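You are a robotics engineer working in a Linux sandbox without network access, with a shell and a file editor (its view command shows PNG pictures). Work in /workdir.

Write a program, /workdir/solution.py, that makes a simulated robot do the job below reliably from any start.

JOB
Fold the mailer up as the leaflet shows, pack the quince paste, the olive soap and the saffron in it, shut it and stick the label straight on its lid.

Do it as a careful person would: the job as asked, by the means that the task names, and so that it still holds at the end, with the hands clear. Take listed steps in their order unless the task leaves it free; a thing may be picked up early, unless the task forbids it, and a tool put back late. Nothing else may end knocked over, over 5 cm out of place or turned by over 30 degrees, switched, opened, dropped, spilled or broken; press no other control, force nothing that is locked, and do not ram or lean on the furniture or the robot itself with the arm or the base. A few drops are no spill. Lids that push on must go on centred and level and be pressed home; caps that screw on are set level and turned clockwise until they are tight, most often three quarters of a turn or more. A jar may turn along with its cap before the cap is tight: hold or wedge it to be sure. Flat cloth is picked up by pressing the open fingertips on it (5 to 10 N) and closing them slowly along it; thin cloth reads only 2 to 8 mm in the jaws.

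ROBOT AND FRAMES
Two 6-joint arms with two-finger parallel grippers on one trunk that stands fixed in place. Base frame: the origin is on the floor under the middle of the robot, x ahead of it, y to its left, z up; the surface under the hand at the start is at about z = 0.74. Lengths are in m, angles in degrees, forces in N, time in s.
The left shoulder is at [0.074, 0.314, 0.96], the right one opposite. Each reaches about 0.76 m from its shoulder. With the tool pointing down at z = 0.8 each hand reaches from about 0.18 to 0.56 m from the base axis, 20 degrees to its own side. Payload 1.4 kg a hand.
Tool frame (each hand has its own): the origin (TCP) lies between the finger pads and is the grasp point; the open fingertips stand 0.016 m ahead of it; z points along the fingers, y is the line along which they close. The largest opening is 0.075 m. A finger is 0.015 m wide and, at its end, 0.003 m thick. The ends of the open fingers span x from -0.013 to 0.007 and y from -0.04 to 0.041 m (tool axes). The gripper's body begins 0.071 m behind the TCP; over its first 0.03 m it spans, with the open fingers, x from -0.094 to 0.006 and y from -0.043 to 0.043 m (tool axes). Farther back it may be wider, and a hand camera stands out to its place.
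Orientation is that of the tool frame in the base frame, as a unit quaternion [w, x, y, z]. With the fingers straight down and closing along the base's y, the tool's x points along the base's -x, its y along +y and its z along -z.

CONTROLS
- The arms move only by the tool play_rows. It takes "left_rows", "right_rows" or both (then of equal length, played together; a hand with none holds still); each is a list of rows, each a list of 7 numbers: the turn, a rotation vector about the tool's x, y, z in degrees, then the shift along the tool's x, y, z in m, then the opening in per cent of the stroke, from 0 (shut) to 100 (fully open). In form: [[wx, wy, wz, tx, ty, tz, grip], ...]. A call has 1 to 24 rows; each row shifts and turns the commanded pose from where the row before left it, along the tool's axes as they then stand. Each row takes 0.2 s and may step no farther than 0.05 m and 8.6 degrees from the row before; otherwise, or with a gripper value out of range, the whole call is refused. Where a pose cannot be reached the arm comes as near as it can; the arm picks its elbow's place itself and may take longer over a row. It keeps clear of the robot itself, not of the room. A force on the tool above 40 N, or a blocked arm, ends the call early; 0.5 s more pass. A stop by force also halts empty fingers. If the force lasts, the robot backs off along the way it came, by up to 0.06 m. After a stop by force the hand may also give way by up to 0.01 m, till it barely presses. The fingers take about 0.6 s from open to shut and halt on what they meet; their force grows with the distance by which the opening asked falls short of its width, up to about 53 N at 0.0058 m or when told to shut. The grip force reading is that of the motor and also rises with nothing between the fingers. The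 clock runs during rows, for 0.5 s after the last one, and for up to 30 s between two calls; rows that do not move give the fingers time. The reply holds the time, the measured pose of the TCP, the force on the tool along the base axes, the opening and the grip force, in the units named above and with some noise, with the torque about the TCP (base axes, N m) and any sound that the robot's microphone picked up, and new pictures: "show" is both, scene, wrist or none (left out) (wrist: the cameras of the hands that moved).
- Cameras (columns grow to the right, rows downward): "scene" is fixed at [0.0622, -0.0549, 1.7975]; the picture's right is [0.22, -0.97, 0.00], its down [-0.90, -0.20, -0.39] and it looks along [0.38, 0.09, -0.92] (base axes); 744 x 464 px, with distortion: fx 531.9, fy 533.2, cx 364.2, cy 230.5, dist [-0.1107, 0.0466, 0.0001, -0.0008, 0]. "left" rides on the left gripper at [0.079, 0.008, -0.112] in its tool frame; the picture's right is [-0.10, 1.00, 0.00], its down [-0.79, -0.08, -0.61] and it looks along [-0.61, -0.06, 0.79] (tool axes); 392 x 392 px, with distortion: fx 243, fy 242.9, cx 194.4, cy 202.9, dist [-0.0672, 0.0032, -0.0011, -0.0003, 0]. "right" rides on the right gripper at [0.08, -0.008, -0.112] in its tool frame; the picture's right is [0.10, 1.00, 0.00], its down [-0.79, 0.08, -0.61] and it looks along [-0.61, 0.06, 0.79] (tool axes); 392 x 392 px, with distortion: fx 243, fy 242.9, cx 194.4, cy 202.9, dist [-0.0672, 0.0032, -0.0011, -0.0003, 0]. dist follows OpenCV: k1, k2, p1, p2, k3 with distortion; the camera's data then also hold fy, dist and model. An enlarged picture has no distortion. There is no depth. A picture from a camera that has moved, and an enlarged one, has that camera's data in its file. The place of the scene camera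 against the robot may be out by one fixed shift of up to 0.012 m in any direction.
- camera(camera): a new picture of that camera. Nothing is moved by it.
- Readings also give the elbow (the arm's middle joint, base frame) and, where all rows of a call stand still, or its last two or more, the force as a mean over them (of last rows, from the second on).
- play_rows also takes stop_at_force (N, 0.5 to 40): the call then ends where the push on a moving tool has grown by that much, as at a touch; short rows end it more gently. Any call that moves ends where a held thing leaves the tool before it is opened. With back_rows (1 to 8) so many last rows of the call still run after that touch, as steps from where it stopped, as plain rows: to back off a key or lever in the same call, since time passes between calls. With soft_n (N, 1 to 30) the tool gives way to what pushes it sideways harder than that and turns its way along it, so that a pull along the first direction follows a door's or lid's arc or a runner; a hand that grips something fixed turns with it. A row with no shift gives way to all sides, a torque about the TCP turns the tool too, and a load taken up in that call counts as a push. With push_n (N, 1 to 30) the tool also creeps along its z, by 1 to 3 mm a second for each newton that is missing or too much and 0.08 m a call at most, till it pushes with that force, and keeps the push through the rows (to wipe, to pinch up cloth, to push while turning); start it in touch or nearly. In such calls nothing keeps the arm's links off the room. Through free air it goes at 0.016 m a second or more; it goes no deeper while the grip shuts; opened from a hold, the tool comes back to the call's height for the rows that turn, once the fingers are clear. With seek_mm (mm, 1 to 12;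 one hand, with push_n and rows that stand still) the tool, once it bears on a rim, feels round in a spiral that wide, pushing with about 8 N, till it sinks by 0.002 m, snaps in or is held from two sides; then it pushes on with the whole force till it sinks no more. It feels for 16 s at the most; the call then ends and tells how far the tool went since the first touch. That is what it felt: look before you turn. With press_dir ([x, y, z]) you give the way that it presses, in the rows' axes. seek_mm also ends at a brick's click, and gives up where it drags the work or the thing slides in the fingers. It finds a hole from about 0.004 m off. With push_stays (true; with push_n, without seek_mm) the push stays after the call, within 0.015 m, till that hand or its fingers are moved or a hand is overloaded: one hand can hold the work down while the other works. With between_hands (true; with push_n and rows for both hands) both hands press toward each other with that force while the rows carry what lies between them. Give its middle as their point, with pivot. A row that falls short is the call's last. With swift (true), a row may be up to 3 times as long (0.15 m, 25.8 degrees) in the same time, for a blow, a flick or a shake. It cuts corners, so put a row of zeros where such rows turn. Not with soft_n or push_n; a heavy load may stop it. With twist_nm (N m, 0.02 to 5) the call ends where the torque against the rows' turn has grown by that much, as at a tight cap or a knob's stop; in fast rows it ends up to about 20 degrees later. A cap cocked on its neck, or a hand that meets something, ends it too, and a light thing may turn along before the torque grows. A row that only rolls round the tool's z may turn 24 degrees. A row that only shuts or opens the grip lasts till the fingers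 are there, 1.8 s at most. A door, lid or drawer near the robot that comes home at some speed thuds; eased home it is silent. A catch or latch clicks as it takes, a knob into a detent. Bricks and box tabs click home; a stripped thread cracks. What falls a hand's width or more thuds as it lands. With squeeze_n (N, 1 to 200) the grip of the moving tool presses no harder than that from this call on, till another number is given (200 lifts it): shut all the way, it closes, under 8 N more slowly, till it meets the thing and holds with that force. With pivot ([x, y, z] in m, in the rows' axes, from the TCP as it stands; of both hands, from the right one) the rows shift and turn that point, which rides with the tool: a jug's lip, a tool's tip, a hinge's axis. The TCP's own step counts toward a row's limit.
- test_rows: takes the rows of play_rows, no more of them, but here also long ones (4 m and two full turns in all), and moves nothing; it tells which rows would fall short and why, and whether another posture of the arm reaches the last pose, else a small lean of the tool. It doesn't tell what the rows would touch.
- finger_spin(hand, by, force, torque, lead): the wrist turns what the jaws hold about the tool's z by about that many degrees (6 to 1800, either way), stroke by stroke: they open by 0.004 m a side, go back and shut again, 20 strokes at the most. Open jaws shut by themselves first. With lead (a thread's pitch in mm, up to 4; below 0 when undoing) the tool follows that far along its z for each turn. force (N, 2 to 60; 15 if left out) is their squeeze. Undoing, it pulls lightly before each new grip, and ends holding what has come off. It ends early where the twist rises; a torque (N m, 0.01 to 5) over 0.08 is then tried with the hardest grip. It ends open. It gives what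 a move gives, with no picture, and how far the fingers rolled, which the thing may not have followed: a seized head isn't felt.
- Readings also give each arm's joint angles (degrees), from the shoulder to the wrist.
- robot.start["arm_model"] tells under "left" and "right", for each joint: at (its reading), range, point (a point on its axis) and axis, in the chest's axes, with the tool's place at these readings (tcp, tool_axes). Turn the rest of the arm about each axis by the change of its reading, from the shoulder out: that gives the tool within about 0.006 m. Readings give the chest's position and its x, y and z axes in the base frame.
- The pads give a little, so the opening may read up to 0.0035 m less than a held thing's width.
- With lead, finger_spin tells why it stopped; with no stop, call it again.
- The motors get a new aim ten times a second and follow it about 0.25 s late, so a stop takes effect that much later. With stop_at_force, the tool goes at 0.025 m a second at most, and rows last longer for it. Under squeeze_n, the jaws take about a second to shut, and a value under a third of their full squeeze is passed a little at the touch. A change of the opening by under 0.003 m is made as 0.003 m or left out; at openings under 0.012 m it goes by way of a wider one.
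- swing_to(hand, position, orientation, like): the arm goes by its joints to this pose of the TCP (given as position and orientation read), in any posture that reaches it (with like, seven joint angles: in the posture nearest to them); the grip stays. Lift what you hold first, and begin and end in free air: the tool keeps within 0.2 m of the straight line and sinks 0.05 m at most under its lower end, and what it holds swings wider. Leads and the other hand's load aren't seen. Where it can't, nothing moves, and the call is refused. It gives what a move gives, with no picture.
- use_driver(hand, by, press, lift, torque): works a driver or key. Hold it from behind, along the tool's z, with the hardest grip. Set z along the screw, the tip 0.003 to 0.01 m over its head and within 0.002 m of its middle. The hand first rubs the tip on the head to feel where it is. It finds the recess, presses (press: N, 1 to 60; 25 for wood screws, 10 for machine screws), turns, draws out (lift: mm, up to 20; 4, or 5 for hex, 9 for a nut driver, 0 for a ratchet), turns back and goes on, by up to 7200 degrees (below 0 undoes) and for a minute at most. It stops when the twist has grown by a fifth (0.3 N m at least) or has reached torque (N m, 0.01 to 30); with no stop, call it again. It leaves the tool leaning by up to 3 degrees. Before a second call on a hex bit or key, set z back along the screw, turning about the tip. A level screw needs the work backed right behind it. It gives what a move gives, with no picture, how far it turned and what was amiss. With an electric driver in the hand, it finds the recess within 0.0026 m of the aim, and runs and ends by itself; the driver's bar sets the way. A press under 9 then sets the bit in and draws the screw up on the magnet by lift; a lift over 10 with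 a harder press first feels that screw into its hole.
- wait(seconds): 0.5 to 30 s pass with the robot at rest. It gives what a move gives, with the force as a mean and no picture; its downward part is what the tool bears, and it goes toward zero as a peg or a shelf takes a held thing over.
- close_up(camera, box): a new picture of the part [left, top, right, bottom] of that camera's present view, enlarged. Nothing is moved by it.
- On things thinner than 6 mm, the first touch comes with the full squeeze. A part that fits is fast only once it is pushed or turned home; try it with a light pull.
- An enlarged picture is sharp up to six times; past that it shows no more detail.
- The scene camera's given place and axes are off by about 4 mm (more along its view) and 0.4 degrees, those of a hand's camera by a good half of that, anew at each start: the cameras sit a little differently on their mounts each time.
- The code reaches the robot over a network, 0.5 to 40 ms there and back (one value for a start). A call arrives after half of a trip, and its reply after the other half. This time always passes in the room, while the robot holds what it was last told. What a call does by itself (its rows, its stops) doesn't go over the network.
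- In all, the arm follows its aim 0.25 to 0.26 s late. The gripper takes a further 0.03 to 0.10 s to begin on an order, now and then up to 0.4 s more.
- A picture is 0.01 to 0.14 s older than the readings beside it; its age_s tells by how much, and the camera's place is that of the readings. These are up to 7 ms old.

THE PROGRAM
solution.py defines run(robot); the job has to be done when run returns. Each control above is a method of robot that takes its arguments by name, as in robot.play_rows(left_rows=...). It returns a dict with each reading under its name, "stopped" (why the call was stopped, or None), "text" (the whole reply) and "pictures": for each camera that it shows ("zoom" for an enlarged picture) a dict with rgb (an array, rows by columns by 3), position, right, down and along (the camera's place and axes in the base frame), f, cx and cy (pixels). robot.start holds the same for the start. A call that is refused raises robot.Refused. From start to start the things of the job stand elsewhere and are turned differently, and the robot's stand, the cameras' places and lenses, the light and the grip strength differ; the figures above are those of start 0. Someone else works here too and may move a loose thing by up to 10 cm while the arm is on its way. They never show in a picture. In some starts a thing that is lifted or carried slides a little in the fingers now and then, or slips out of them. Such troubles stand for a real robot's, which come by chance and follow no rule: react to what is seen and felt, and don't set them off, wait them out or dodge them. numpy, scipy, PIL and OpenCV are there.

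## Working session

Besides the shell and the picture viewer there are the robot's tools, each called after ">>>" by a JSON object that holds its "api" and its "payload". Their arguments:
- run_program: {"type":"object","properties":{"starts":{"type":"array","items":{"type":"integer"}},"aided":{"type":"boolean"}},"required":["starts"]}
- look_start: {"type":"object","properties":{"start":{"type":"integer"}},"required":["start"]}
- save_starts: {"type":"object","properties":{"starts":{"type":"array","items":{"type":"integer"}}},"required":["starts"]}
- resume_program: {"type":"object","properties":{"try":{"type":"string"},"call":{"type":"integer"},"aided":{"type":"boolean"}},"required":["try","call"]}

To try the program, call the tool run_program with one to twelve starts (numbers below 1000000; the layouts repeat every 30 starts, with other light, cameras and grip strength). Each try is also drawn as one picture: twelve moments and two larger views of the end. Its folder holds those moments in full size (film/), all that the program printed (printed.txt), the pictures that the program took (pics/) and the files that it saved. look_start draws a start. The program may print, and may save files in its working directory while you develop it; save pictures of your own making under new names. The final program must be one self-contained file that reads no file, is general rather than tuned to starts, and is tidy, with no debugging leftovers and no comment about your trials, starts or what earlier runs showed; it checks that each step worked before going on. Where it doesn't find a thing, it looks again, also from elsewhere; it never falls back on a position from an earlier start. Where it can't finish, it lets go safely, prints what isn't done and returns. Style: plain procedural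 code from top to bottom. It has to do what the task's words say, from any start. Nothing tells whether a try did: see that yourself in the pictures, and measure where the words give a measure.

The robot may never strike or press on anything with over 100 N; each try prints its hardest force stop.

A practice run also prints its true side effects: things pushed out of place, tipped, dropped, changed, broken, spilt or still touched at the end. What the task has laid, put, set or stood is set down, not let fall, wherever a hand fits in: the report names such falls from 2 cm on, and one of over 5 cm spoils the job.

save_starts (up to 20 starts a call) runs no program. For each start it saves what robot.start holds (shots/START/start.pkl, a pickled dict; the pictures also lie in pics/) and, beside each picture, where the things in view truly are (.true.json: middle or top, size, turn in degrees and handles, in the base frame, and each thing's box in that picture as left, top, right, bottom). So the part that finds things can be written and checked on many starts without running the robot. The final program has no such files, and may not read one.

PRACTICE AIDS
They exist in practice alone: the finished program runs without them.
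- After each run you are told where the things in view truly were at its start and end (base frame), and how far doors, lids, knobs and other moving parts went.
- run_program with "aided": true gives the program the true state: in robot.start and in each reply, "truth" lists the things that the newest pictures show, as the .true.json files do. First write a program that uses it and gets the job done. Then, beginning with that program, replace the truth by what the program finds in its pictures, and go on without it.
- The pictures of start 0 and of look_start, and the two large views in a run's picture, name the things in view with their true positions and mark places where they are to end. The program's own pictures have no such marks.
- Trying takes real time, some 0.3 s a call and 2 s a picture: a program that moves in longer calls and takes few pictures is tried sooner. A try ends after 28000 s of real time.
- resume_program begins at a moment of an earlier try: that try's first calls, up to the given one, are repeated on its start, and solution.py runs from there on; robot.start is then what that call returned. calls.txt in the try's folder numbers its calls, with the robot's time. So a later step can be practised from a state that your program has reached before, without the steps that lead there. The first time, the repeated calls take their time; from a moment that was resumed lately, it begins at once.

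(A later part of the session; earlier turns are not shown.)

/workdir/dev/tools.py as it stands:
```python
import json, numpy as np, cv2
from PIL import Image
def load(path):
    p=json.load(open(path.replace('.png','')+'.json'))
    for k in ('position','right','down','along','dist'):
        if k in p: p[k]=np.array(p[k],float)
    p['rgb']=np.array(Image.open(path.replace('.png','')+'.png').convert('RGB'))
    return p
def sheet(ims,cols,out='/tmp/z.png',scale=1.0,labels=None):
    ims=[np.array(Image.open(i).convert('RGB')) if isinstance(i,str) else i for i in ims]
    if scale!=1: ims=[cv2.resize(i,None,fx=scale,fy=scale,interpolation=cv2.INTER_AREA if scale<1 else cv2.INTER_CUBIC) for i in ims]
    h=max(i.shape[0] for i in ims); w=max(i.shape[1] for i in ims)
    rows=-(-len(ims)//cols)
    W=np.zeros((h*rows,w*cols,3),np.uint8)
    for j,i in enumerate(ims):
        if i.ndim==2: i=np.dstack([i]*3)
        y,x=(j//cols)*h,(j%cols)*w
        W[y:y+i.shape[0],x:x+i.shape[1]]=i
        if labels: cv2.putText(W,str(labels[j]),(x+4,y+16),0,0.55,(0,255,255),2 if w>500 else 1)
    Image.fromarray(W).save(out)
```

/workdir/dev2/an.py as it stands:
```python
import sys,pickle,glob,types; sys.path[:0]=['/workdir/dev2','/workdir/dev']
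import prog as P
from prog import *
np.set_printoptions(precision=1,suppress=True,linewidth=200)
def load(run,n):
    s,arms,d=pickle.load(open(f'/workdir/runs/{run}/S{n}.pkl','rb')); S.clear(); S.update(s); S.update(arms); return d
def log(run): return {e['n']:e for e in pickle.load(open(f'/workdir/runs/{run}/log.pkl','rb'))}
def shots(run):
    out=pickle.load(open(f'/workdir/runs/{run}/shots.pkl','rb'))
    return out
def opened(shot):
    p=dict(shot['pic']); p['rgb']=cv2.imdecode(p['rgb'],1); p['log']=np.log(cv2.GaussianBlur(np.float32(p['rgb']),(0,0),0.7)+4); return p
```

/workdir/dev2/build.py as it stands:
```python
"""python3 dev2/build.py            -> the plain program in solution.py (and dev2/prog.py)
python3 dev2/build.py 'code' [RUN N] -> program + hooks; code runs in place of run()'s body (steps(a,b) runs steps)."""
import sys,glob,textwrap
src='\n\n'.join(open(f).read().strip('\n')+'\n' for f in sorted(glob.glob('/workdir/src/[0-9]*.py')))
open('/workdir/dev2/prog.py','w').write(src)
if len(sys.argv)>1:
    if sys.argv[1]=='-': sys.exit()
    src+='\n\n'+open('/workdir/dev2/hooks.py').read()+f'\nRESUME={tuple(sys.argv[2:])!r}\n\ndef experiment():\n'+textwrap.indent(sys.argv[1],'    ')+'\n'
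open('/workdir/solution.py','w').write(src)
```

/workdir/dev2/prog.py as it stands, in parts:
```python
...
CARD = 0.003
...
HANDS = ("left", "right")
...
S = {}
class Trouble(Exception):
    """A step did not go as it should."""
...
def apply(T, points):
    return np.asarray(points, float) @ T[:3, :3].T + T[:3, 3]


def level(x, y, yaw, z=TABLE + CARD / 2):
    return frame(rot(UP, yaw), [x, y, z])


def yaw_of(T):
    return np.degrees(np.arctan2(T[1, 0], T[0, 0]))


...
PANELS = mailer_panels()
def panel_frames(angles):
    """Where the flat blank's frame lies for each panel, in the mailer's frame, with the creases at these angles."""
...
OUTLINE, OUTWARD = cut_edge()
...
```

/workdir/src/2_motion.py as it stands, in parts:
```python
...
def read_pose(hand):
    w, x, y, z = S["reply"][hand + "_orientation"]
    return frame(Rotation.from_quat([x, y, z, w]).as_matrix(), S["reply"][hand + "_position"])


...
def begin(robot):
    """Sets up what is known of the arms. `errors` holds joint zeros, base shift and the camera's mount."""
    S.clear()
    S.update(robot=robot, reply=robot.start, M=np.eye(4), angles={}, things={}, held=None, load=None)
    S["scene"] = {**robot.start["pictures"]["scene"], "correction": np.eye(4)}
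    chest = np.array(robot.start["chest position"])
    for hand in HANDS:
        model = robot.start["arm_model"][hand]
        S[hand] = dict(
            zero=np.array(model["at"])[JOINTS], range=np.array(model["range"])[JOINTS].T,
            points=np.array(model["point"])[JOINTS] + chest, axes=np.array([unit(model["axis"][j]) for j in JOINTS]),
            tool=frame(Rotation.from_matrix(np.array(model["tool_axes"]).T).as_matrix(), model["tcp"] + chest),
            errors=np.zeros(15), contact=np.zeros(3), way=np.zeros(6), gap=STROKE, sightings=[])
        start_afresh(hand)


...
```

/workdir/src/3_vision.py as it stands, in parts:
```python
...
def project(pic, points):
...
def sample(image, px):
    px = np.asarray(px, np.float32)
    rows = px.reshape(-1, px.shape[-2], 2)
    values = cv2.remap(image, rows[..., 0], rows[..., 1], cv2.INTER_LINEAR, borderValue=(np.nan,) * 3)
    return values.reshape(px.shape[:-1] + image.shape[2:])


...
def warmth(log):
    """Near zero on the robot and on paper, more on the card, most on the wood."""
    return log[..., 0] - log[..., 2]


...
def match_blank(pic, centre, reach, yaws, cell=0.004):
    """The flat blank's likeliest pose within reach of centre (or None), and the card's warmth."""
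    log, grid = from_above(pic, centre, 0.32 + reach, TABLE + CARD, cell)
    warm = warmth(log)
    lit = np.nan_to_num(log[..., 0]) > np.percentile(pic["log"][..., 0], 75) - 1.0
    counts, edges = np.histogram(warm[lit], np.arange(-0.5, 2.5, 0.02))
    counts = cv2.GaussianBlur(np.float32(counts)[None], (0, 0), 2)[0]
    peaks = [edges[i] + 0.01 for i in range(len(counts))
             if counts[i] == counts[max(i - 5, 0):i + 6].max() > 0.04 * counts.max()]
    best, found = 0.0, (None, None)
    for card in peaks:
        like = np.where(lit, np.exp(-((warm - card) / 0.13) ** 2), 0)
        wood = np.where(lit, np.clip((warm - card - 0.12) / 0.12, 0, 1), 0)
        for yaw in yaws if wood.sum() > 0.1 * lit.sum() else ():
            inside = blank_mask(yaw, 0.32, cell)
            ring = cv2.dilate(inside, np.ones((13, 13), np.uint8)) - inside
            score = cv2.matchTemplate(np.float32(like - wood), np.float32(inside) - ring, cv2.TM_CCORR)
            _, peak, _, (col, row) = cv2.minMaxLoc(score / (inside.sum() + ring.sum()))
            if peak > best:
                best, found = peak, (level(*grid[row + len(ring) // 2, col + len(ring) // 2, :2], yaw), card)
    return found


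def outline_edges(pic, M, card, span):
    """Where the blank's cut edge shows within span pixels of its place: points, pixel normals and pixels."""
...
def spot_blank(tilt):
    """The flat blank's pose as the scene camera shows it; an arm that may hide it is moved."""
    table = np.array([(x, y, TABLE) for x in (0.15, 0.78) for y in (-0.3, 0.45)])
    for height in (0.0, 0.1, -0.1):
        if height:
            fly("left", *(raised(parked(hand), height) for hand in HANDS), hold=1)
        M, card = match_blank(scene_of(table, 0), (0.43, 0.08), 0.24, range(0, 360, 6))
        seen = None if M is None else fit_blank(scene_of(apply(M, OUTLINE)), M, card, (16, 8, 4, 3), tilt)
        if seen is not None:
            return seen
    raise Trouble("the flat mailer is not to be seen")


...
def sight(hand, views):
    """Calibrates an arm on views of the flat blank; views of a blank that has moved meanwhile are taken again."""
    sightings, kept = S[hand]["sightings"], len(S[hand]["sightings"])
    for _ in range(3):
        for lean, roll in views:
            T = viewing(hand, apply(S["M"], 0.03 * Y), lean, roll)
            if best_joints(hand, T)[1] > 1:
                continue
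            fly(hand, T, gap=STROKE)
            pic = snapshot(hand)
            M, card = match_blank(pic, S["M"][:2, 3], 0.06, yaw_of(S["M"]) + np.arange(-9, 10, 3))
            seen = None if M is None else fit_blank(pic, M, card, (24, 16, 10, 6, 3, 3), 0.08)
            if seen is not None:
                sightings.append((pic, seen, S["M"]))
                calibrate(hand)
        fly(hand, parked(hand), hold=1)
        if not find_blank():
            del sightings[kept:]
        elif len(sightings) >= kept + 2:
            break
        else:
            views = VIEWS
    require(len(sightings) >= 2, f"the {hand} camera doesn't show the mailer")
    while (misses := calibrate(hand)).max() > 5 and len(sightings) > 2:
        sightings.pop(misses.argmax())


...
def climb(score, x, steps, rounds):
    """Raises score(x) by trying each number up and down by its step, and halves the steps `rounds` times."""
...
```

View /tmp/z.png

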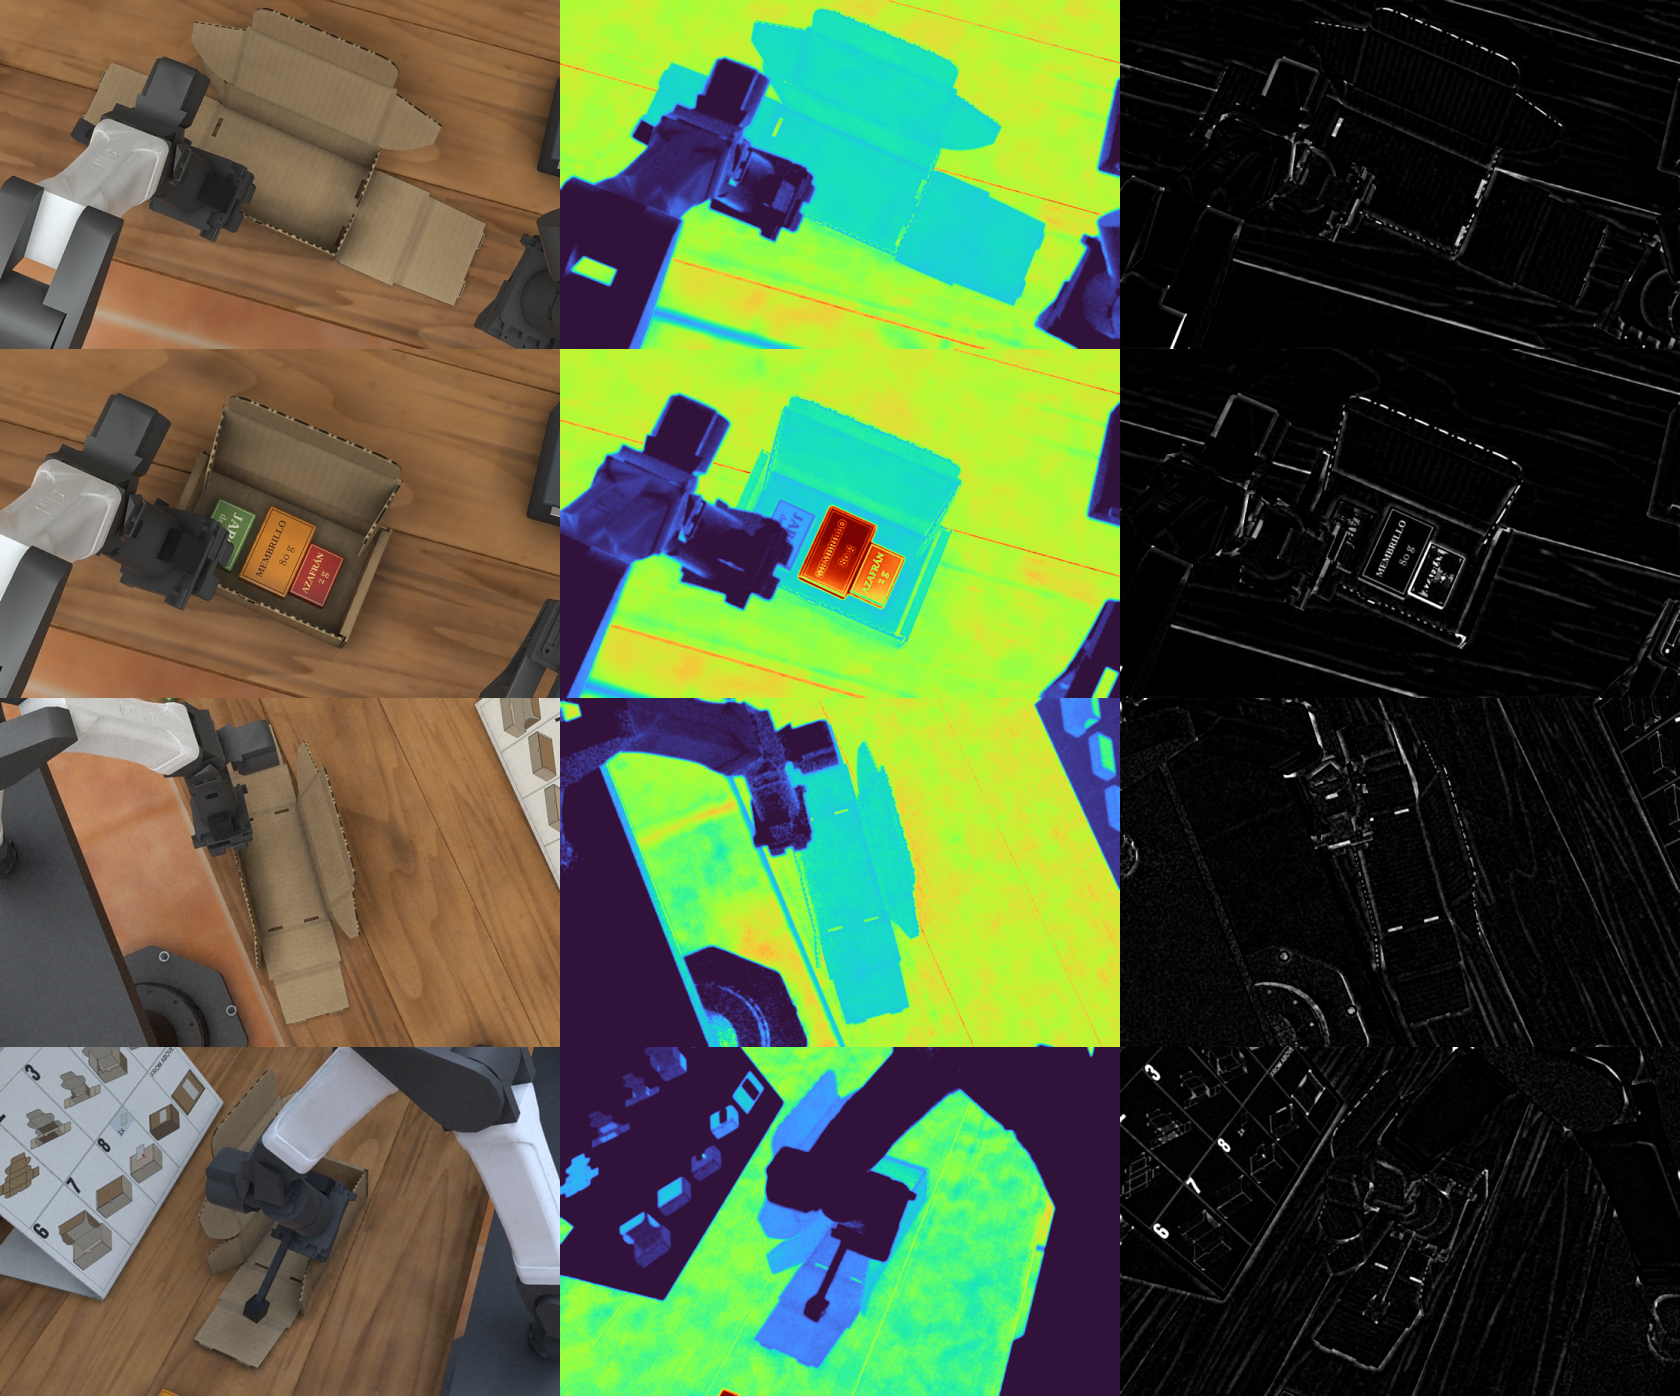

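```bash
cd /workdir && python3 - <<'E'
import re
p='src/3_vision.py'; s=open(p).read()
s=s.replace('''    return found


def outline_edges''','''    return found


def outline_edges''')
s=s.replace('''        if seen is not None:
            return seen
    raise Trouble("the flat mailer''','''        if seen is not None:
            S["card"]["scene"] = card
            return seen
    raise Trouble("the flat mailer''')
s=s.replace('''                sightings.append((pic, seen, S["M"]))
''','''                S["card"][hand] = card
                sightings.append((pic, seen, S["M"]))
''')
open(p,'w').write(s)
p='src/2_motion.py'; s=open(p).read()
s=s.replace('angles={}, things={}, held','angles={}, things={}, card={}, held')
open(p,'w').write(s)
E
cat > src/4_fit.py <<'E'
# ---------------------------------------------------------------- seeing how far the mailer is folded

def panel_map():
    """The number of the panel that covers each square millimetre of the flat blank; its origin is in the middle."""
    numbers = np.full((601, 601), 255, np.uint8)
    for k, panel in enumerate(PANELS.values()):
        cv2.fillPoly(numbers, [np.int32(np.round(np.array(panel[3]) * 1000 + 300))], k)
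    return numbers


def panel_under(points):
    return PANEL_MAP[tuple(np.moveaxis(np.clip(np.int32(points[..., 1::-1] * 1000 + 300.5), 0, 600), -1, 0))]


PANEL_MAP = panel_map()
SLABS = [np.array([(x, y, z) for x, y in panel[3] for z in (-CARD / 2, CARD / 2)]) for panel in PANELS.values()]
SLAB_PANEL = np.repeat(np.arange(len(SLABS)), [len(slab) for slab in SLABS])
CUT, CUT_PANEL = OUTLINE * [1, 1, 0], panel_under(OUTLINE - 0.0012 * OUTWARD)


def on_panels(frames, numbers, points):
    return np.einsum("nij,nj->ni", frames[numbers, :3, :3], points) + frames[numbers, :3, 3]


def frames_at(M, angles):
    return M @ np.array(list(panel_frames(angles).values()))


def mailer_points(angles):
    return on_panels(frames_at(S["M"], angles), SLAB_PANEL, np.vstack(SLABS))


def with_evidence(pic):
    """Adds to a picture where it shows card (1) or table (-1), and where the dark flutes of a cut edge."""
    warm, card = warmth(pic["log"]), S["card"][pic["camera"]]
    wood = warm[warm > card + 0.12]
    hue = (warm - card) / (np.median(wood) - card if len(wood) else 0.3)
    scale = pic["f"] / np.linalg.norm(S["M"][:3, 3] - pic["position"]) / 1000
    other = cv2.morphologyEx(np.uint8((hue < -0.65) | (hue > 1.9)), cv2.MORPH_OPEN, np.ones((3, 3)))
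    known = 1 - cv2.dilate(other, np.ones((7, 7)))
    flutes = cv2.morphologyEx(pic["log"][..., 1], cv2.MORPH_BLACKHAT, np.ones((int(4 * scale) | 3,) * 2))
    flutes = cv2.GaussianBlur(np.minimum(flutes, 0.5) * known, (0, 0), 1.2 * scale) - 0.04 * known
    return {**pic, "card": np.float32(np.interp(hue, [0.2, 0.8], [1, -1]) * known), "flutes": flutes, "scale": scale}


def silhouette(pic, frames):
    px = np.int32(np.clip(project(pic, on_panels(frames, SLAB_PANEL, np.vstack(SLABS))), -4e3, 4e3) * 16)
    mask = np.zeros(pic["card"].shape, np.uint8)
    for k in range(len(SLABS)):
        cv2.fillConvexPoly(mask, cv2.convexHull(px[SLAB_PANEL == k]), 1, shift=4)
    return mask


def agreement(pic, frames):
    """How well the picture bears out the mailer's silhouette and its visible cut edges, in square millimetres."""
    mask, points = silhouette(pic, frames), on_panels(frames, CUT_PANEL, CUT)
    rays = pic["position"] - points
    facing = np.einsum("nij,nj,ni->n", frames[CUT_PANEL, :3, :3], OUTWARD, rays) / np.linalg.norm(rays, axis=1)
    points, facing = points[facing > 0.1], facing[facing > 0.1]
    local = (np.vstack([points, pic["position"]]) - frames[:, None, :3, 3]) @ frames[:, :3, :3]
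    near, eye = local[:, :-1], local[:, -1:]
    part = near[..., 2:] / (near[..., 2:] - eye[..., 2:] + 1e-9)
    hidden = (panel_under(near + part * (eye - near)) == np.arange(len(SLABS))[:, None]) & (part[..., 0] > 0.004)
    flutes = np.nan_to_num(sample(pic["flutes"], project(pic, points)))
    area = cv2.mean(pic["card"], mask)[0] * cv2.countNonZero(mask) / pic["scale"] ** 2
    return area + 150 * (flutes * facing * ~hidden.any(0)).sum()


def fit_mailer(pictures, M, angles, doubtful):
    """The mailer's pose and crease angles near these that agree best with the pictures; some angles may be far out."""
    names, usual = list(angles), np.array([*angles.values()], float)
    weights = np.array([1.5 if name in doubtful else 8 for name in names])

    def score(x):
        frames = frames_at(M @ level(*x[:3], 0), dict(zip(names, x[3:])))
        return sum(agreement(pic, frames) for pic in pictures) - weights @ np.abs(x[3:] - usual)
    x = np.r_[climb(lambda x: score(np.r_[x, usual]), np.zeros(3), (0.012, 0.012, 5), 3)[0], usual]
    for k in (3 + names.index(name) for name in doubtful):
        x = max((np.r_[x[:k], angle, x[k + 1:]] for angle in np.arange(-60, 140, 4)), key=score)
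    x = climb(score, x, np.r_[0.002, 0.002, 1, np.full(len(names), 5)], 3)[0]
    return M @ level(*x[:3], 0), dict(zip(names, x[3:]))


def see(creases={}):
    pass
E
python3 dev2/build.py - && cat > dev2/ts.py <<'E'
"""offline test of the mailer fit on saved see-shots"""
import sys,time; sys.path[:0]=['/workdir/dev2','/workdir/dev']
from an import *
NAMES = {"front wall": "front", "back wall": "back", "lid": "lid", "tuck flap": "tuck"}
for s_ in HANDS:
    for a,b in (("front ear","front ear"),("back ear","back ear"),("lid wing","wing"),("outer wall","outer"),("wall top","top"),("inner wall","inner")): NAMES[f"{s_} {a}"]=f"{s_} {b}"
def short(k): return ''.join(w[0] for w in k.split()).upper() if ' ' in k else k[:2]
def truth(s):
    t=s['truth']['mailer']; M=s['gauge']@level(*t['centre'][:2],t['yaw'])
    return level(*M[:2,3],yaw_of(M)),{NAMES[k[7:]]:t['now'] for k,t in s['truth'].items() if 'now' in t and k[7:] in NAMES}
def groups(sh):
    out=[]
    for i,s in enumerate(sh):
        if 'see' in s['fn']:
            if out and out[-1][-1]==i-1 and s['ask']==sh[i-1]['ask'] and s['n']-sh[i-1]['n']<4: out[-1].append(i)
            else: out.append([i])
    return out
def cards(sh):
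    S['card']={}
    for s in sh:
        c=s['pic']['camera']
        if c not in S['card'] and 'sight' in s['fn'] and 'mailer' in s['truth']:
            p=opened(s); v=warmth(sample(p['log'],project(p,apply(s['M'],OUTLINE*0.6))))
            S['card'][c]=np.nanmedian(v[v>np.nanpercentile(v,80)-0.2])
def overlay(p,M,angles,col=(0,255,255),im=None):
    im=p['rgb'].copy() if im is None else im; F=frames_at(M,angles)
    for k,pan in enumerate(PANELS.values()):
        cv2.polylines(im,[np.int32(np.clip(project(p,apply(F[k],np.c_[pan[3],np.zeros(len(pan[3]))])),-4e3,4e3)*16)],True,col,1,cv2.LINE_AA,4)
    return im
if __name__=='__main__':
    rng=np.random.default_rng(0)
    for run in sys.argv[2:]:
        sh=shots(run); cards(sh); print(run,{k:round(float(v),2) for k,v in S['card'].items()})
        for g in groups(sh):
            s=sh[g[0]]; Mt,at_=truth(sh[g[-1]]); S['M']=s['M']; ask=s['ask']
            use=[i for i in g if sh[i]['pic']['camera']!='scene' and sys.argv[1]=='all' or i==g[0]]
            pics=[with_evidence(opened(sh[i])) for i in use]
            t0=time.process_time(); M,a=fit_mailer(pics,s['M'],{**s['angles'],**ask},list(ask))
            E=np.linalg.inv(Mt)@M; E0=np.linalg.inv(Mt)@s['M']
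            print(f"{g[0]:3d} [{E0[0,3]*1e3:.0f},{E0[1,3]*1e3:.0f},{yaw_of(E0):.0f}]->[{E[0,3]*1e3:.1f},{E[1,3]*1e3:.1f},{yaw_of(E):.1f}] {time.process_time()-t0:.1f}s",' '.join(f"{'*' if k in ask else ''}{short(k)}{v:.0f}/{at_.get(k,np.nan):.0f}" for k,v in a.items() if k in ask or abs(v-at_.get(k,v))>6))
E
python3 dev2/ts.py scene 086_start10
```

```text
086_start10 {'left': 0.87, 'scene': 0.41, 'right': 0.49}
 37 [1,1,0]->[0.7,-0.1,0.0] 0.1s *fr26/24
 41 [-0,-2,0]->[1.3,0.0,0.2] 0.1s *tu28/25
 44 [-4,9,1]->[1.2,-1.9,-0.0] 0.2s *tu10/14 *ba84/92 *li0/-13
 47 [0,0,-0]->[1.0,2.0,-0.5] 0.1s *fr87/89
 50 [-1,-0,0]->[-0.2,-0.3,0.3] 0.1s *fr89/86
 53 [2,-2,0]->[0.8,4.4,-0.5] 0.3s *ba92/88 *li-16/-13 *RBE-36/-37 *RFE-32/-34
 56 [2,-2,0]->[-0.3,5.9,-1.0] 0.3s tu5/14 *RBE94/89
 59 [2,-2,0]->[-0.3,4.9,-0.7] 0.2s tu4/14 *RFE89/88
 61 [1,-2,1]->[-0.3,8.9,1.0] 0.3s fr85/91 tu6/14 *li-8/-14 *RO91/90
 64 [-0,1,0]->[-0.6,1.0,0.2] 0.2s *fr92/91
 68 [-0,3,0]->[-1.6,-5.0,-0.5] 0.4s *ba92/90 *li-16/-13 *LBE0/-37 *LFE-4/-34
 71 [0,2,1]->[0.3,5.9,1.1] 0.2s *LBE92/90
 74 [1,3,1]->[0.6,5.3,1.3] 0.2s *LFE90/88
 76 [3,3,1]->[3.7,8.6,0.1] 0.4s fr76/90 tu6/14 *li-8/-14 LBE96/90 *LO88/90
 79 [1,-1,1]->[-0.6,1.0,0.5] 0.3s *fr92/90
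 85 [-1,5,1]->[-0.1,1.5,0.9] 0.2s 
 91 [0,0,0]->[-0.0,2.0,0.7] 0.3s fr84/90
 97 [0,-1,0]->[0.1,1.0,0.7] 0.2s fr84/90
101 [-0,0,0]->[0.5,3.0,0.7] 0.2s *fr105/90
105 [-2,3,0]->[1.7,0.0,0.6] 0.2s tu14/7 *LW102/100
108 [-1,3,1]->[-0.3,0.3,1.0] 0.3s *fr92/89
112 [2,0,0]->[-0.2,-2.0,1.2] 0.3s tu14/7 RBE98/90 *RW91/99
115 [-3,-3,2]->[1.3,4.6,0.6] 0.4s *li6/91 RBE96/90 RFE99/90 LFE96/90 LW93/99
```

```bash
cd /workdir && cat > /tmp/o.py <<'E'
import sys; sys.path[:0]=['/workdir/dev2','/workdir/dev']
from ts import *
from tools import sheet
run=sys.argv[1]; sh=shots(run); cards(sh); ims=[]
for i in eval(sys.argv[2]):
    s=sh[i]; g=next(g for g in groups(sh) if i in g); Mt,at_=truth(sh[g[-1]]); S['M']=Mt
    p=with_evidence(opened(s)); at_={**s['angles'],**at_}
    print(i,s['truth']['mailer']['tilt'],{short(k):round(v) for k,v in at_.items() if abs(v)>1},round(agreement(p,frames_at(Mt,at_))))
    ims.append(overlay(p,Mt,at_))
sheet(ims,int(sys.argv[3]) if sys.argv[3:] else 2)
E
python3 /tmp/o.py 086_start10 "[56,76,79,115]"
```

```text
56 0 {'fr': 86, 'tu': 14, 'ba': 80, 'li': -13, 'RBE': 89, 'RFE': -34, 'LBE': -37, 'LFE': -34} 59685
76 0 {'fr': 90, 'tu': 14, 'ba': 91, 'li': -14, 'RBE': 90, 'RFE': 90, 'RT': 81, 'RI': 98, 'RO': 90, 'LBE': 90, 'LFE': 90, 'LT': 81, 'LI': 99, 'LW': -2, 'LO': 90, 'RW': -1} 26361
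79 0 {'fr': 90, 'tu': 14, 'ba': 91, 'li': -14, 'RBE': 90, 'RFE': 90, 'RT': 81, 'RI': 98, 'RO': 90, 'LBE': 90, 'LFE': 90, 'LT': 81, 'LI': 99, 'LO': 90, 'LW': -2, 'RW': -1} 34762
115 0 {'fr': 89, 'tu': 88, 'ba': 91, 'li': 91, 'RBE': 90, 'RFE': 90, 'RT': 81, 'RI': 98, 'RO': 90, 'LBE': 90, 'LFE': 90, 'LT': 81, 'LI': 99, 'LO': 90, 'LW': 99, 'RW': 92} 17451
```

View /tmp/z.png

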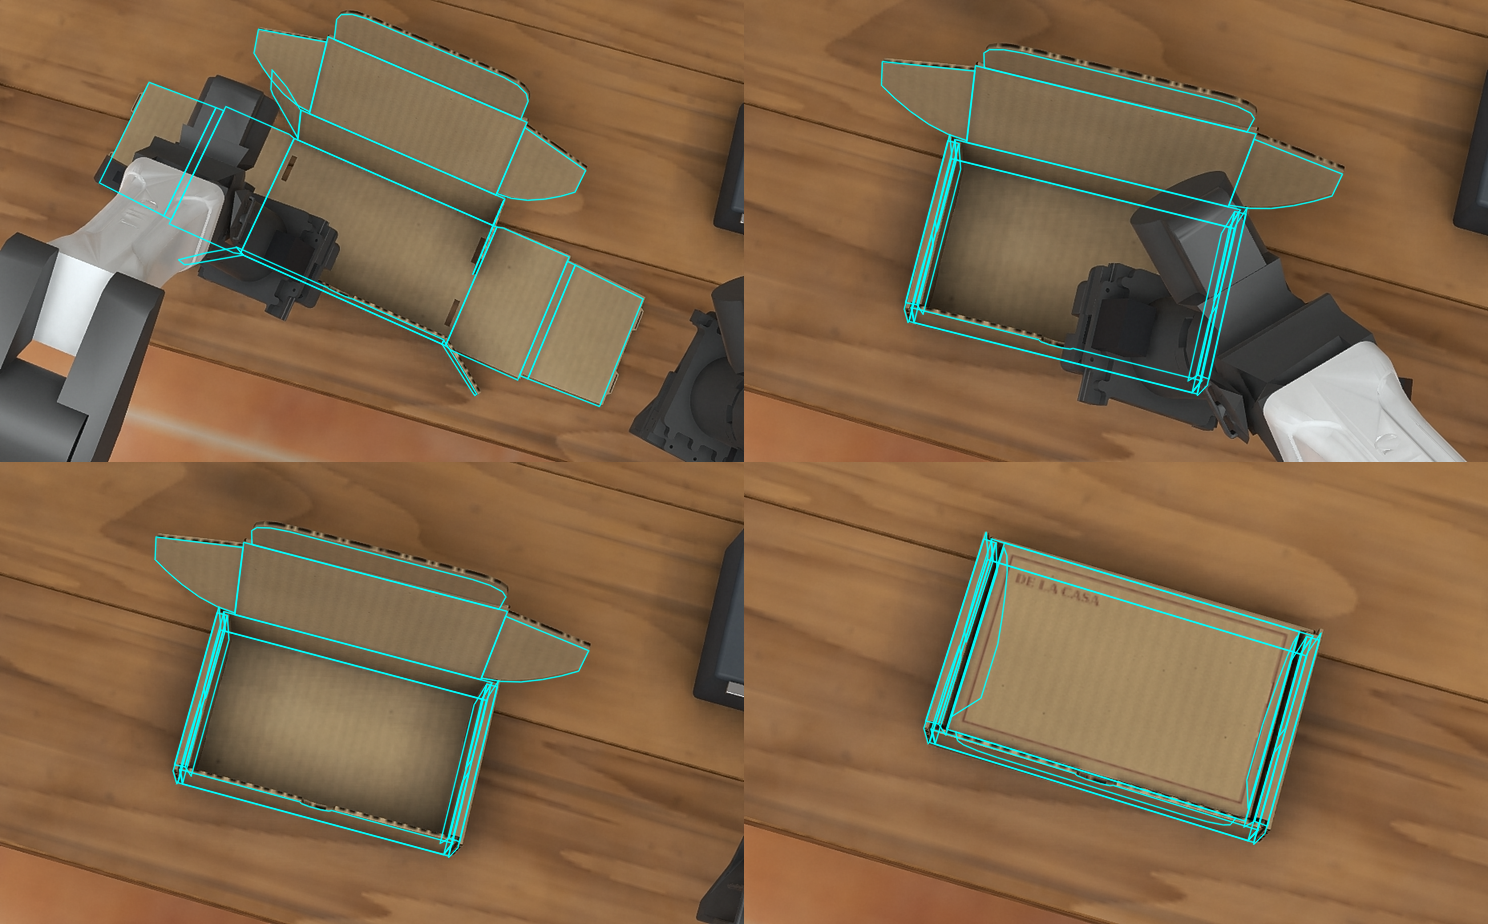

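```bash
cd /workdir && cat > /tmp/d.py <<'E'
import sys; sys.path[:0]=['/workdir/dev2','/workdir/dev']
from ts import *
from tools import sheet
sh=shots('086_start10'); cards(sh); s=sh[115]; Mt,a=truth(s); S['M']=Mt; p=with_evidence(opened(s)); print(s['ask'],s['angles'])
a={**s['angles'],**a}
print([round(agreement(p,frames_at(Mt,{**a,'lid':v}))) for v in range(-20,120,10)])
ims=[]
for i in (115,68):
    S['M']=sh[i]['M'];p=with_evidence(opened(sh[i]))
    ims+=[cv2.cvtColor(np.uint8(127+127*p['card']),8),cv2.cvtColor(np.uint8(np.clip(40+700*p['flutes'],0,255)),8)]
sheet(ims,2)
E
python3 /tmp/d.py
```

```text
{'lid': 88} {'front': 88, 'tuck': 88, 'back': 90, 'lid': -13.7, 'right back ear': 90, 'right front ear': 90, 'right top': 80, 'right inner': 100, 'right outer': 89.6, 'left back ear': 90, 'left front ear': 90, 'left top': 80, 'left inner': 100, 'left outer': 89.6, 'left wing': 99.6, 'right wing': 99.4}
[7481, 10312, 14043, 18005, 18047, 17915, 17763, 17453, 16878, 16763, 17129, 17457, 17451, 17451]
```

View /tmp/z.png

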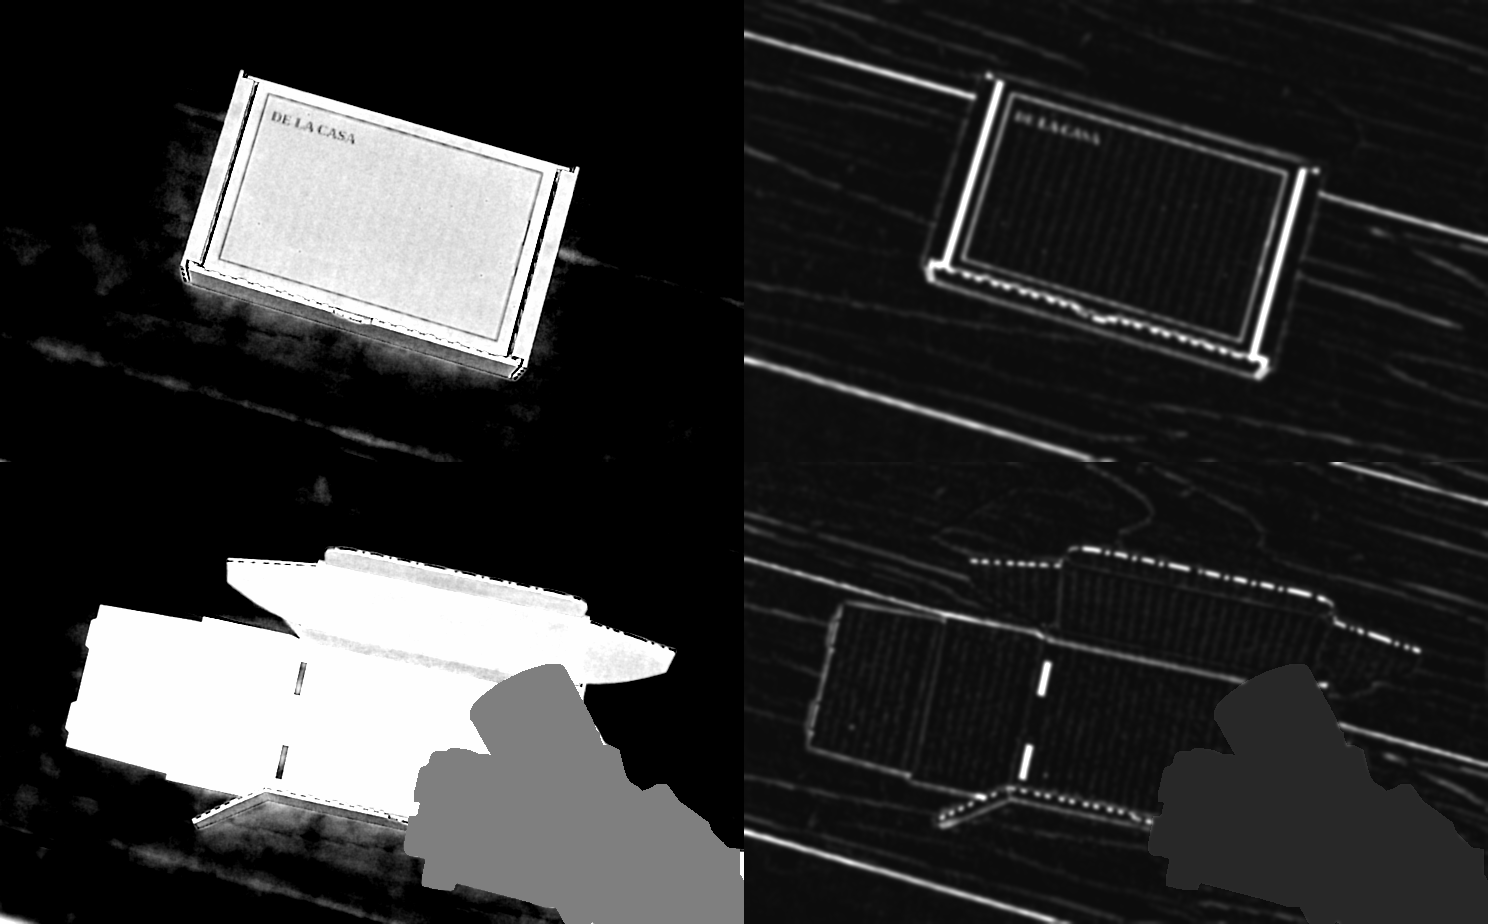

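```bash
cd /workdir && cat > /tmp/d.py <<'E'
import sys; sys.path[:0]=['/workdir/dev2','/workdir/dev']
from ts import *
from tools import sheet
ims=[]
for run,i in (('086_start10',115),('086_start15',104),('086_start15',103),('086_start19',89)):
    sh=shots(run); p=opened(sh[i]); L=p['log']; w=warmth(L)
    row=[p['rgb']]
    for k in (-1,0.3,0.8):
        f=L[...,0]-L[...,1]-k*(L[...,1]-L[...,2]); f=cv2.GaussianBlur(f,(0,0),0.7)
        hi=np.median(f[w>np.percentile(w,70)]); sc={-1:0.3,0.3:0.16,0.8:0.1}[k]
        row.append(cv2.applyColorMap(np.uint8(np.clip(0.7+(f-hi)/sc*0.35,0,1)*255),cv2.COLORMAP_TURBO)[...,::-1])
    ims+=[cv2.resize(np.ascontiguousarray(im),(400,int(400*im.shape[0]/im.shape[1])),interpolation=cv2.INTER_AREA) for im in row]
sheet(ims,4)
E
python3 /tmp/d.py
```

```text
(no output)
```

View /tmp/z.png

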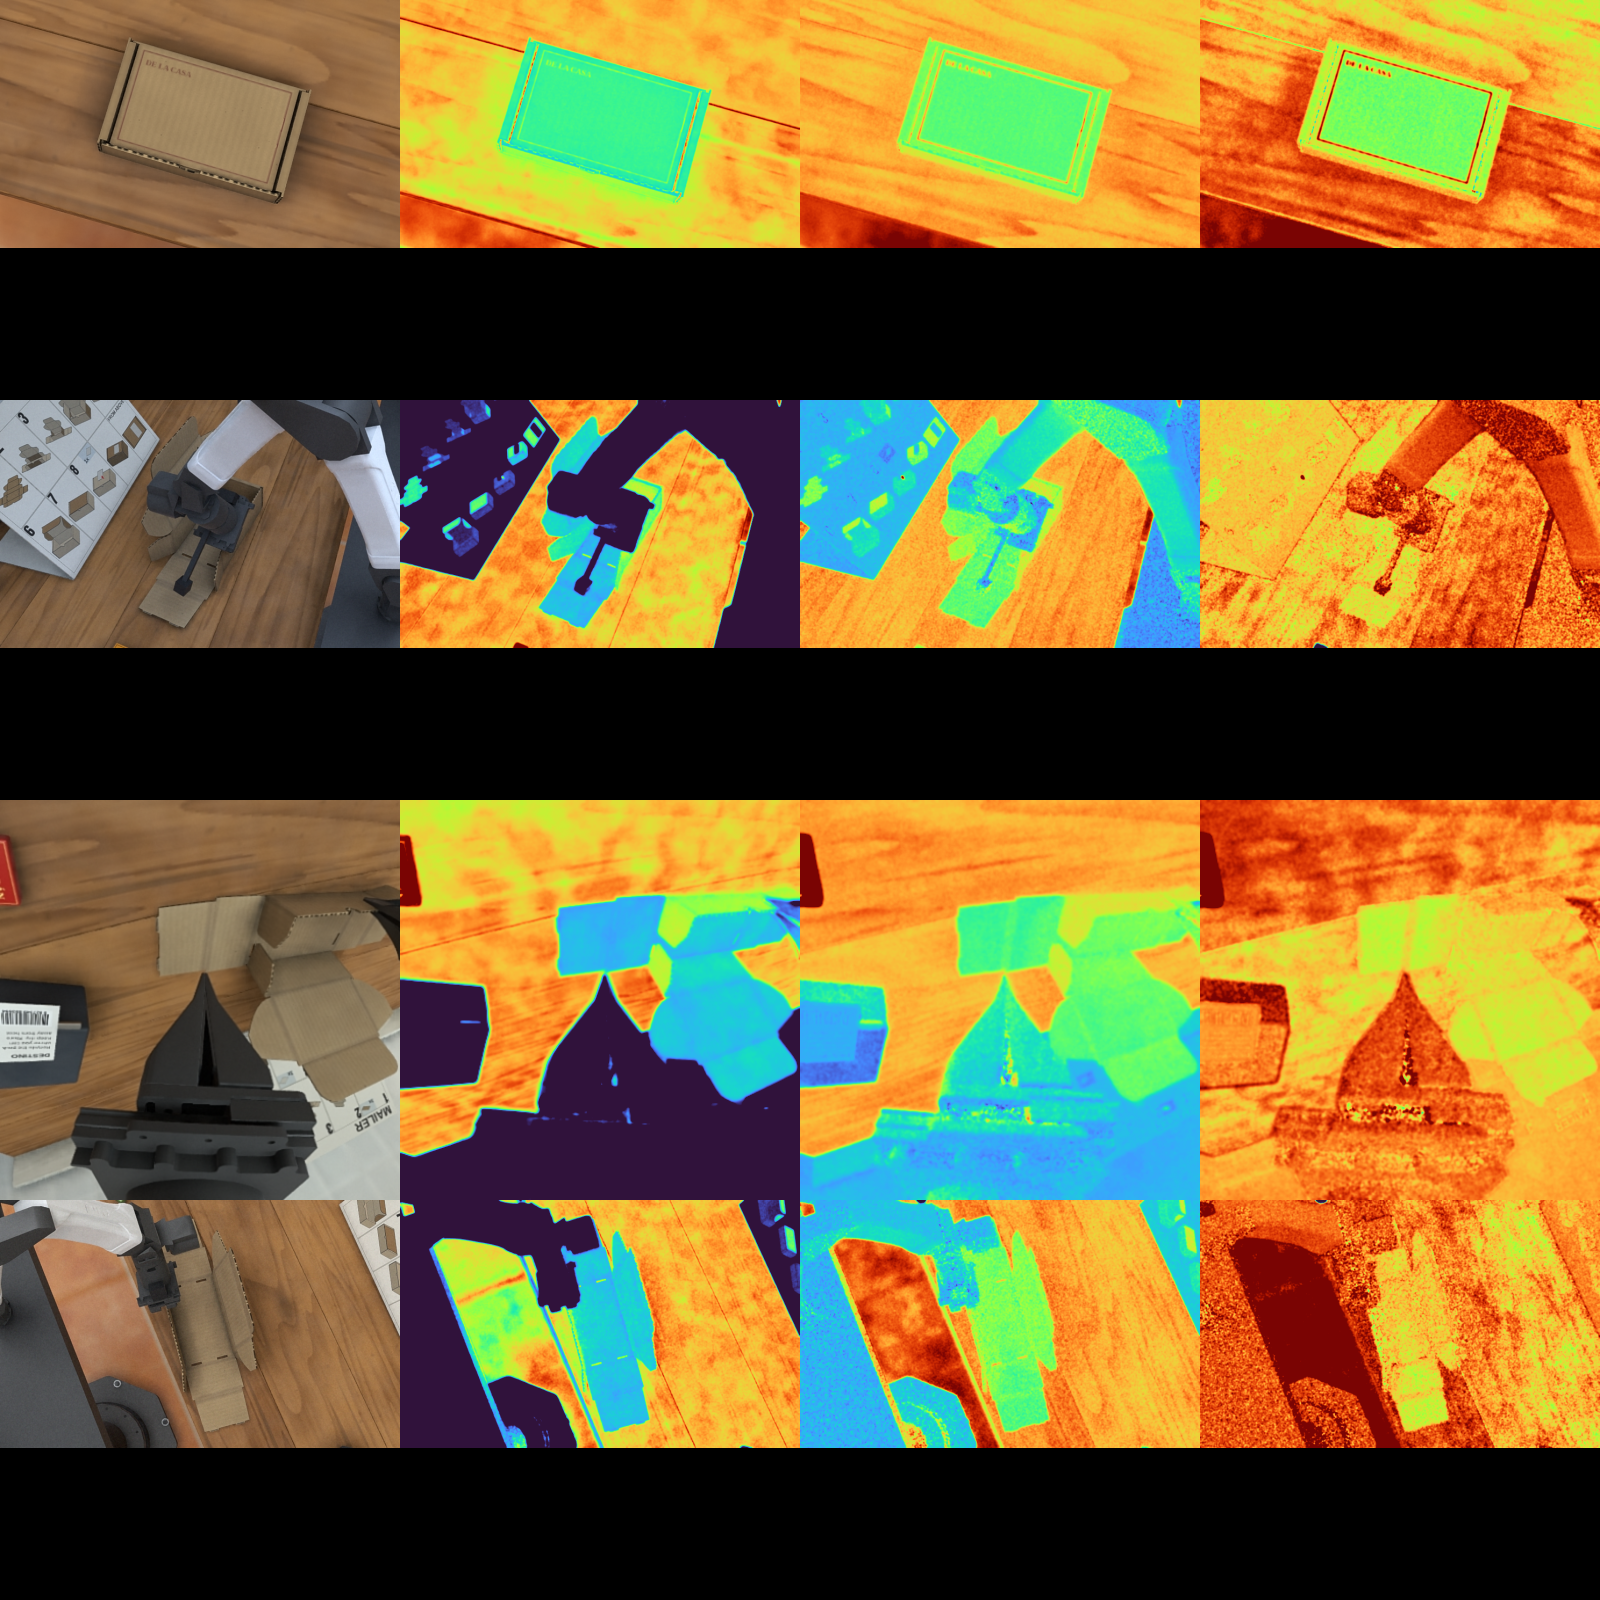

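```bash
cd /workdir && python3 - <<'E'
p='src/4_fit.py'; s=open(p).read()
a=s.index('def with_evidence'); b=s.index('def silhouette')
s=s[:a]+'''def with_evidence(pic):
    """Adds to a picture where it shows card (1) or table (-1), and where the dark flutes of a cut edge."""
    log, card = pic["log"], S["card"][pic["camera"]]
    warm, red = warmth(log) - card, cv2.GaussianBlur(log @ np.float32([1, -1.3, 0.3]), (0, 0), 0.7)
    wood = warm > min(0.15, np.percentile(warm, 98))
    contrast, scale = max(np.median(warm[wood]), 0.15), pic["f"] / np.linalg.norm(S["M"][:3, 3] - pic["position"]) / 1000
    other = cv2.morphologyEx(np.uint8((warm < -0.65 * contrast) | (warm > 1.9 * contrast)), cv2.MORPH_OPEN, np.ones((3, 3)))
    known = 1 - cv2.dilate(other, np.ones((7, 7)))
    face = np.interp((red - np.median(red[wood])) / contrast, [-0.23, -0.07], [1, -1]) * known
    flutes = cv2.morphologyEx(log[..., 1], cv2.MORPH_BLACKHAT, np.ones((int(4 * scale) | 3,) * 2))
    flutes = cv2.GaussianBlur(np.minimum(flutes, 0.5) * known, (0, 0), 1.2 * scale) - 0.04 * known
    return {**pic, "card": np.float32(face), "flutes": flutes, "scale": scale}


'''+s[b:]
a=s.index('def fit_mailer')
s=s[:a]+'''def refine(score, x, spread, rounds):
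    """Raises score(x) with tries from a cloud that moves to the best of them and takes their shape."""
    random, cloud = np.random.default_rng(0), np.diag(np.square(spread))
    for _ in range(rounds):
        best = np.array(sorted(random.multivariate_normal(x, cloud, 36), key=score)[-8:])
        x, cloud = best.mean(0), 0.75 * cloud + 0.25 * (best - x).T @ (best - x) / len(best)
    return x


def latched(side):
    return S["angles"].get(f"{side} inner", 0) > 85 and S["angles"].get(f"{side} outer", 0) > 82


def loose_creases():
    """The creases that have been bent and that no latched side holds fast."""
    fast = [name for side in HANDS if latched(side) for name in PANELS
            if name in ("front", "back") or name.startswith(side) and "wing" not in name]
    return [name for name in S["angles"] if name not in fast]


def fit_mailer(pictures, M, doubtful):
    """The mailer's pose and crease angles that agree best with the pictures; the doubtful ones may be far out."""
    names = list(dict.fromkeys([*doubtful, *loose_creases()]))
    usual, sure = np.array([S["angles"][name] for name in names], float), np.arange(len(names)) >= len(doubtful)

    def state(x):
        return M @ level(*x[:2] / 1000, x[2], 0), {**S["angles"], **dict(zip(names, x[3:]))}

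    def score(x):
        frames = frames_at(*state(x))
        return sum(agreement(pic, frames) for pic in pictures) - np.where(sure, 8, 2) @ np.abs(x[3:] - usual)
    x = refine(score, np.r_[0, 0, 0, usual], np.r_[5, 5, 2, np.where(sure, 3, 8)], 14)
    for k in range(3, 3 + len(doubtful)):
        x = max([x, *(np.r_[x[:k], angle, x[k + 1:]] for angle in range(-60, 140, 3))], key=score)
    return state(refine(score, x, np.r_[1.5, 1.5, 0.7, np.where(sure, 2, 4)], 22))


def see(creases={}):
    pass
'''
open(p,'w').write(s)
p='dev2/ts.py'; s=open(p).read()
s=s.replace("t0=time.process_time(); M,a=fit_mailer(pics,s['M'],{**s['angles'],**ask},list(ask))","S['angles']={**s['angles'],**ask}; t0=time.process_time(); M,a=fit_mailer(pics,s['M'],[k for k in ask if k!='front' or k in loose_creases()])")
open(p,'w').write(s)
E
python3 dev2/build.py - && python3 dev2/ts.py scene 086_start10 086_start3
```

```text
086_start10 {'left': 0.87, 'scene': 0.41, 'right': 0.49}
 37 [1,1,0]->[1.6,-0.2,0.2] 1.1s *fr24/24
 41 [-0,-2,0]->[1.7,-0.1,0.2] 1.1s *tu26/25
 44 [-4,9,1]->[1.3,-0.7,0.0] 1.3s *tu13/14 *ba92/92 *li-12/-13
 47 [0,0,-0]->[2.5,-1.6,0.3] 1.1s *fr90/89
 50 [-1,-0,0]->[-0.1,1.2,0.2] 1.2s *fr87/86
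 53 [2,-2,0]->[1.4,1.5,0.3] 1.5s *ba90/88 *li-16/-13 *RBE-35/-37 *RFE-32/-34
 56 [2,-2,0]->[0.7,1.1,0.4] 1.3s *RBE94/89
 59 [2,-2,0]->[0.4,0.9,0.5] 1.2s *RFE95/88
 61 [1,-2,1]->[-0.1,2.0,1.0] 1.3s *li-13/-14 *RO92/90
 64 [-0,1,0]->[-0.3,1.7,0.4] 1.2s *fr91/91
 68 [-0,3,0]->[-0.8,3.6,0.3] 1.4s *ba91/90 *li-9/-13 *LBE-42/-37 *LFE-30/-34
 71 [0,2,1]->[-0.3,3.1,0.6] 1.3s *LBE90/90
 74 [1,3,1]->[-0.5,2.9,0.8] 1.5s *LFE91/88
 76 [3,3,1]->[-0.2,2.0,0.5] 1.5s *li-13/-14 *LO91/90
 79 [1,-1,1]->[0.9,2.5,0.6] 1.3s *fr91/90
 85 [-1,5,1]->[0.6,4.6,0.9] 1.2s 
 91 [0,0,0]->[0.6,4.5,0.9] 1.2s 
 97 [0,-1,0]->[0.3,3.4,0.8] 1.2s 
101 [-0,0,0]->[0.3,3.3,0.8] 1.2s *fr89/90
105 [-2,3,0]->[1.8,3.7,0.0] 1.2s tu13/7 *LW102/100
108 [-1,3,1]->[0.6,3.9,0.7] 1.2s *fr88/89
112 [2,0,0]->[0.1,3.5,0.6] 1.2s tu14/7 *RW96/99
115 [-3,-3,2]->[0.9,3.9,0.6] 1.2s *li33/91 LW91/99
086_start3 {'left': 0.5, 'scene': 0.52, 'right': 0.48}
 46 [-0,2,-0]->[0.4,0.5,-0.1] 1.1s *fr26/24
 50 [-1,-1,-0]->[0.3,0.3,0.0] 1.2s *tu10/24
 53 [-3,3,1]->[-0.4,0.3,-0.0] 1.3s *tu64/15 *ba89/92 *li-6/-12
 56 [-0,0,-0]->[0.2,1.5,0.2] 1.2s *fr91/90 tu24/15
 59 [-1,-5,0]->[0.8,1.2,0.0] 1.2s *fr79/84
 62 [-1,-1,-0]->[0.4,3.8,-1.4] 1.3s tu22/15 *ba100/87 *li-30/-12 *RBE-42/-36 *RFE-36/-37
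 65 [-1,-2,-0]->[-1.0,1.6,-0.8] 1.2s *RBE92/92
 68 [-1,-2,-0]->[-2.6,1.9,-0.6] 1.2s *RFE83/87
 70 [-1,-1,-0]->[-6.9,2.5,-0.4] 1.3s *li-14/-13 *RO87/90
 73 [0,-1,-0]->[-2.4,1.5,0.2] 1.2s *fr91/91
 77 [-1,2,0]->[-2.5,2.6,0.5] 1.4s tu26/15 *ba88/88 *li-5/-13 *LBE-37/-36 *LFE1/-37
 80 [-2,1,0]->[-2.1,2.0,-0.0] 1.2s *LBE93/88
 82 [-2,2,0]->[-1.8,1.5,0.2] 1.3s *LFE89/87/workdir/dev2/prog.py:894: RuntimeWarning: invalid value encountered in cast
  return PANEL_MAP[tuple(np.moveaxis(np.clip(np.int32(points[..., 1::-1] * 1000 + 300.5), 0, 600), -1, 0))]
```

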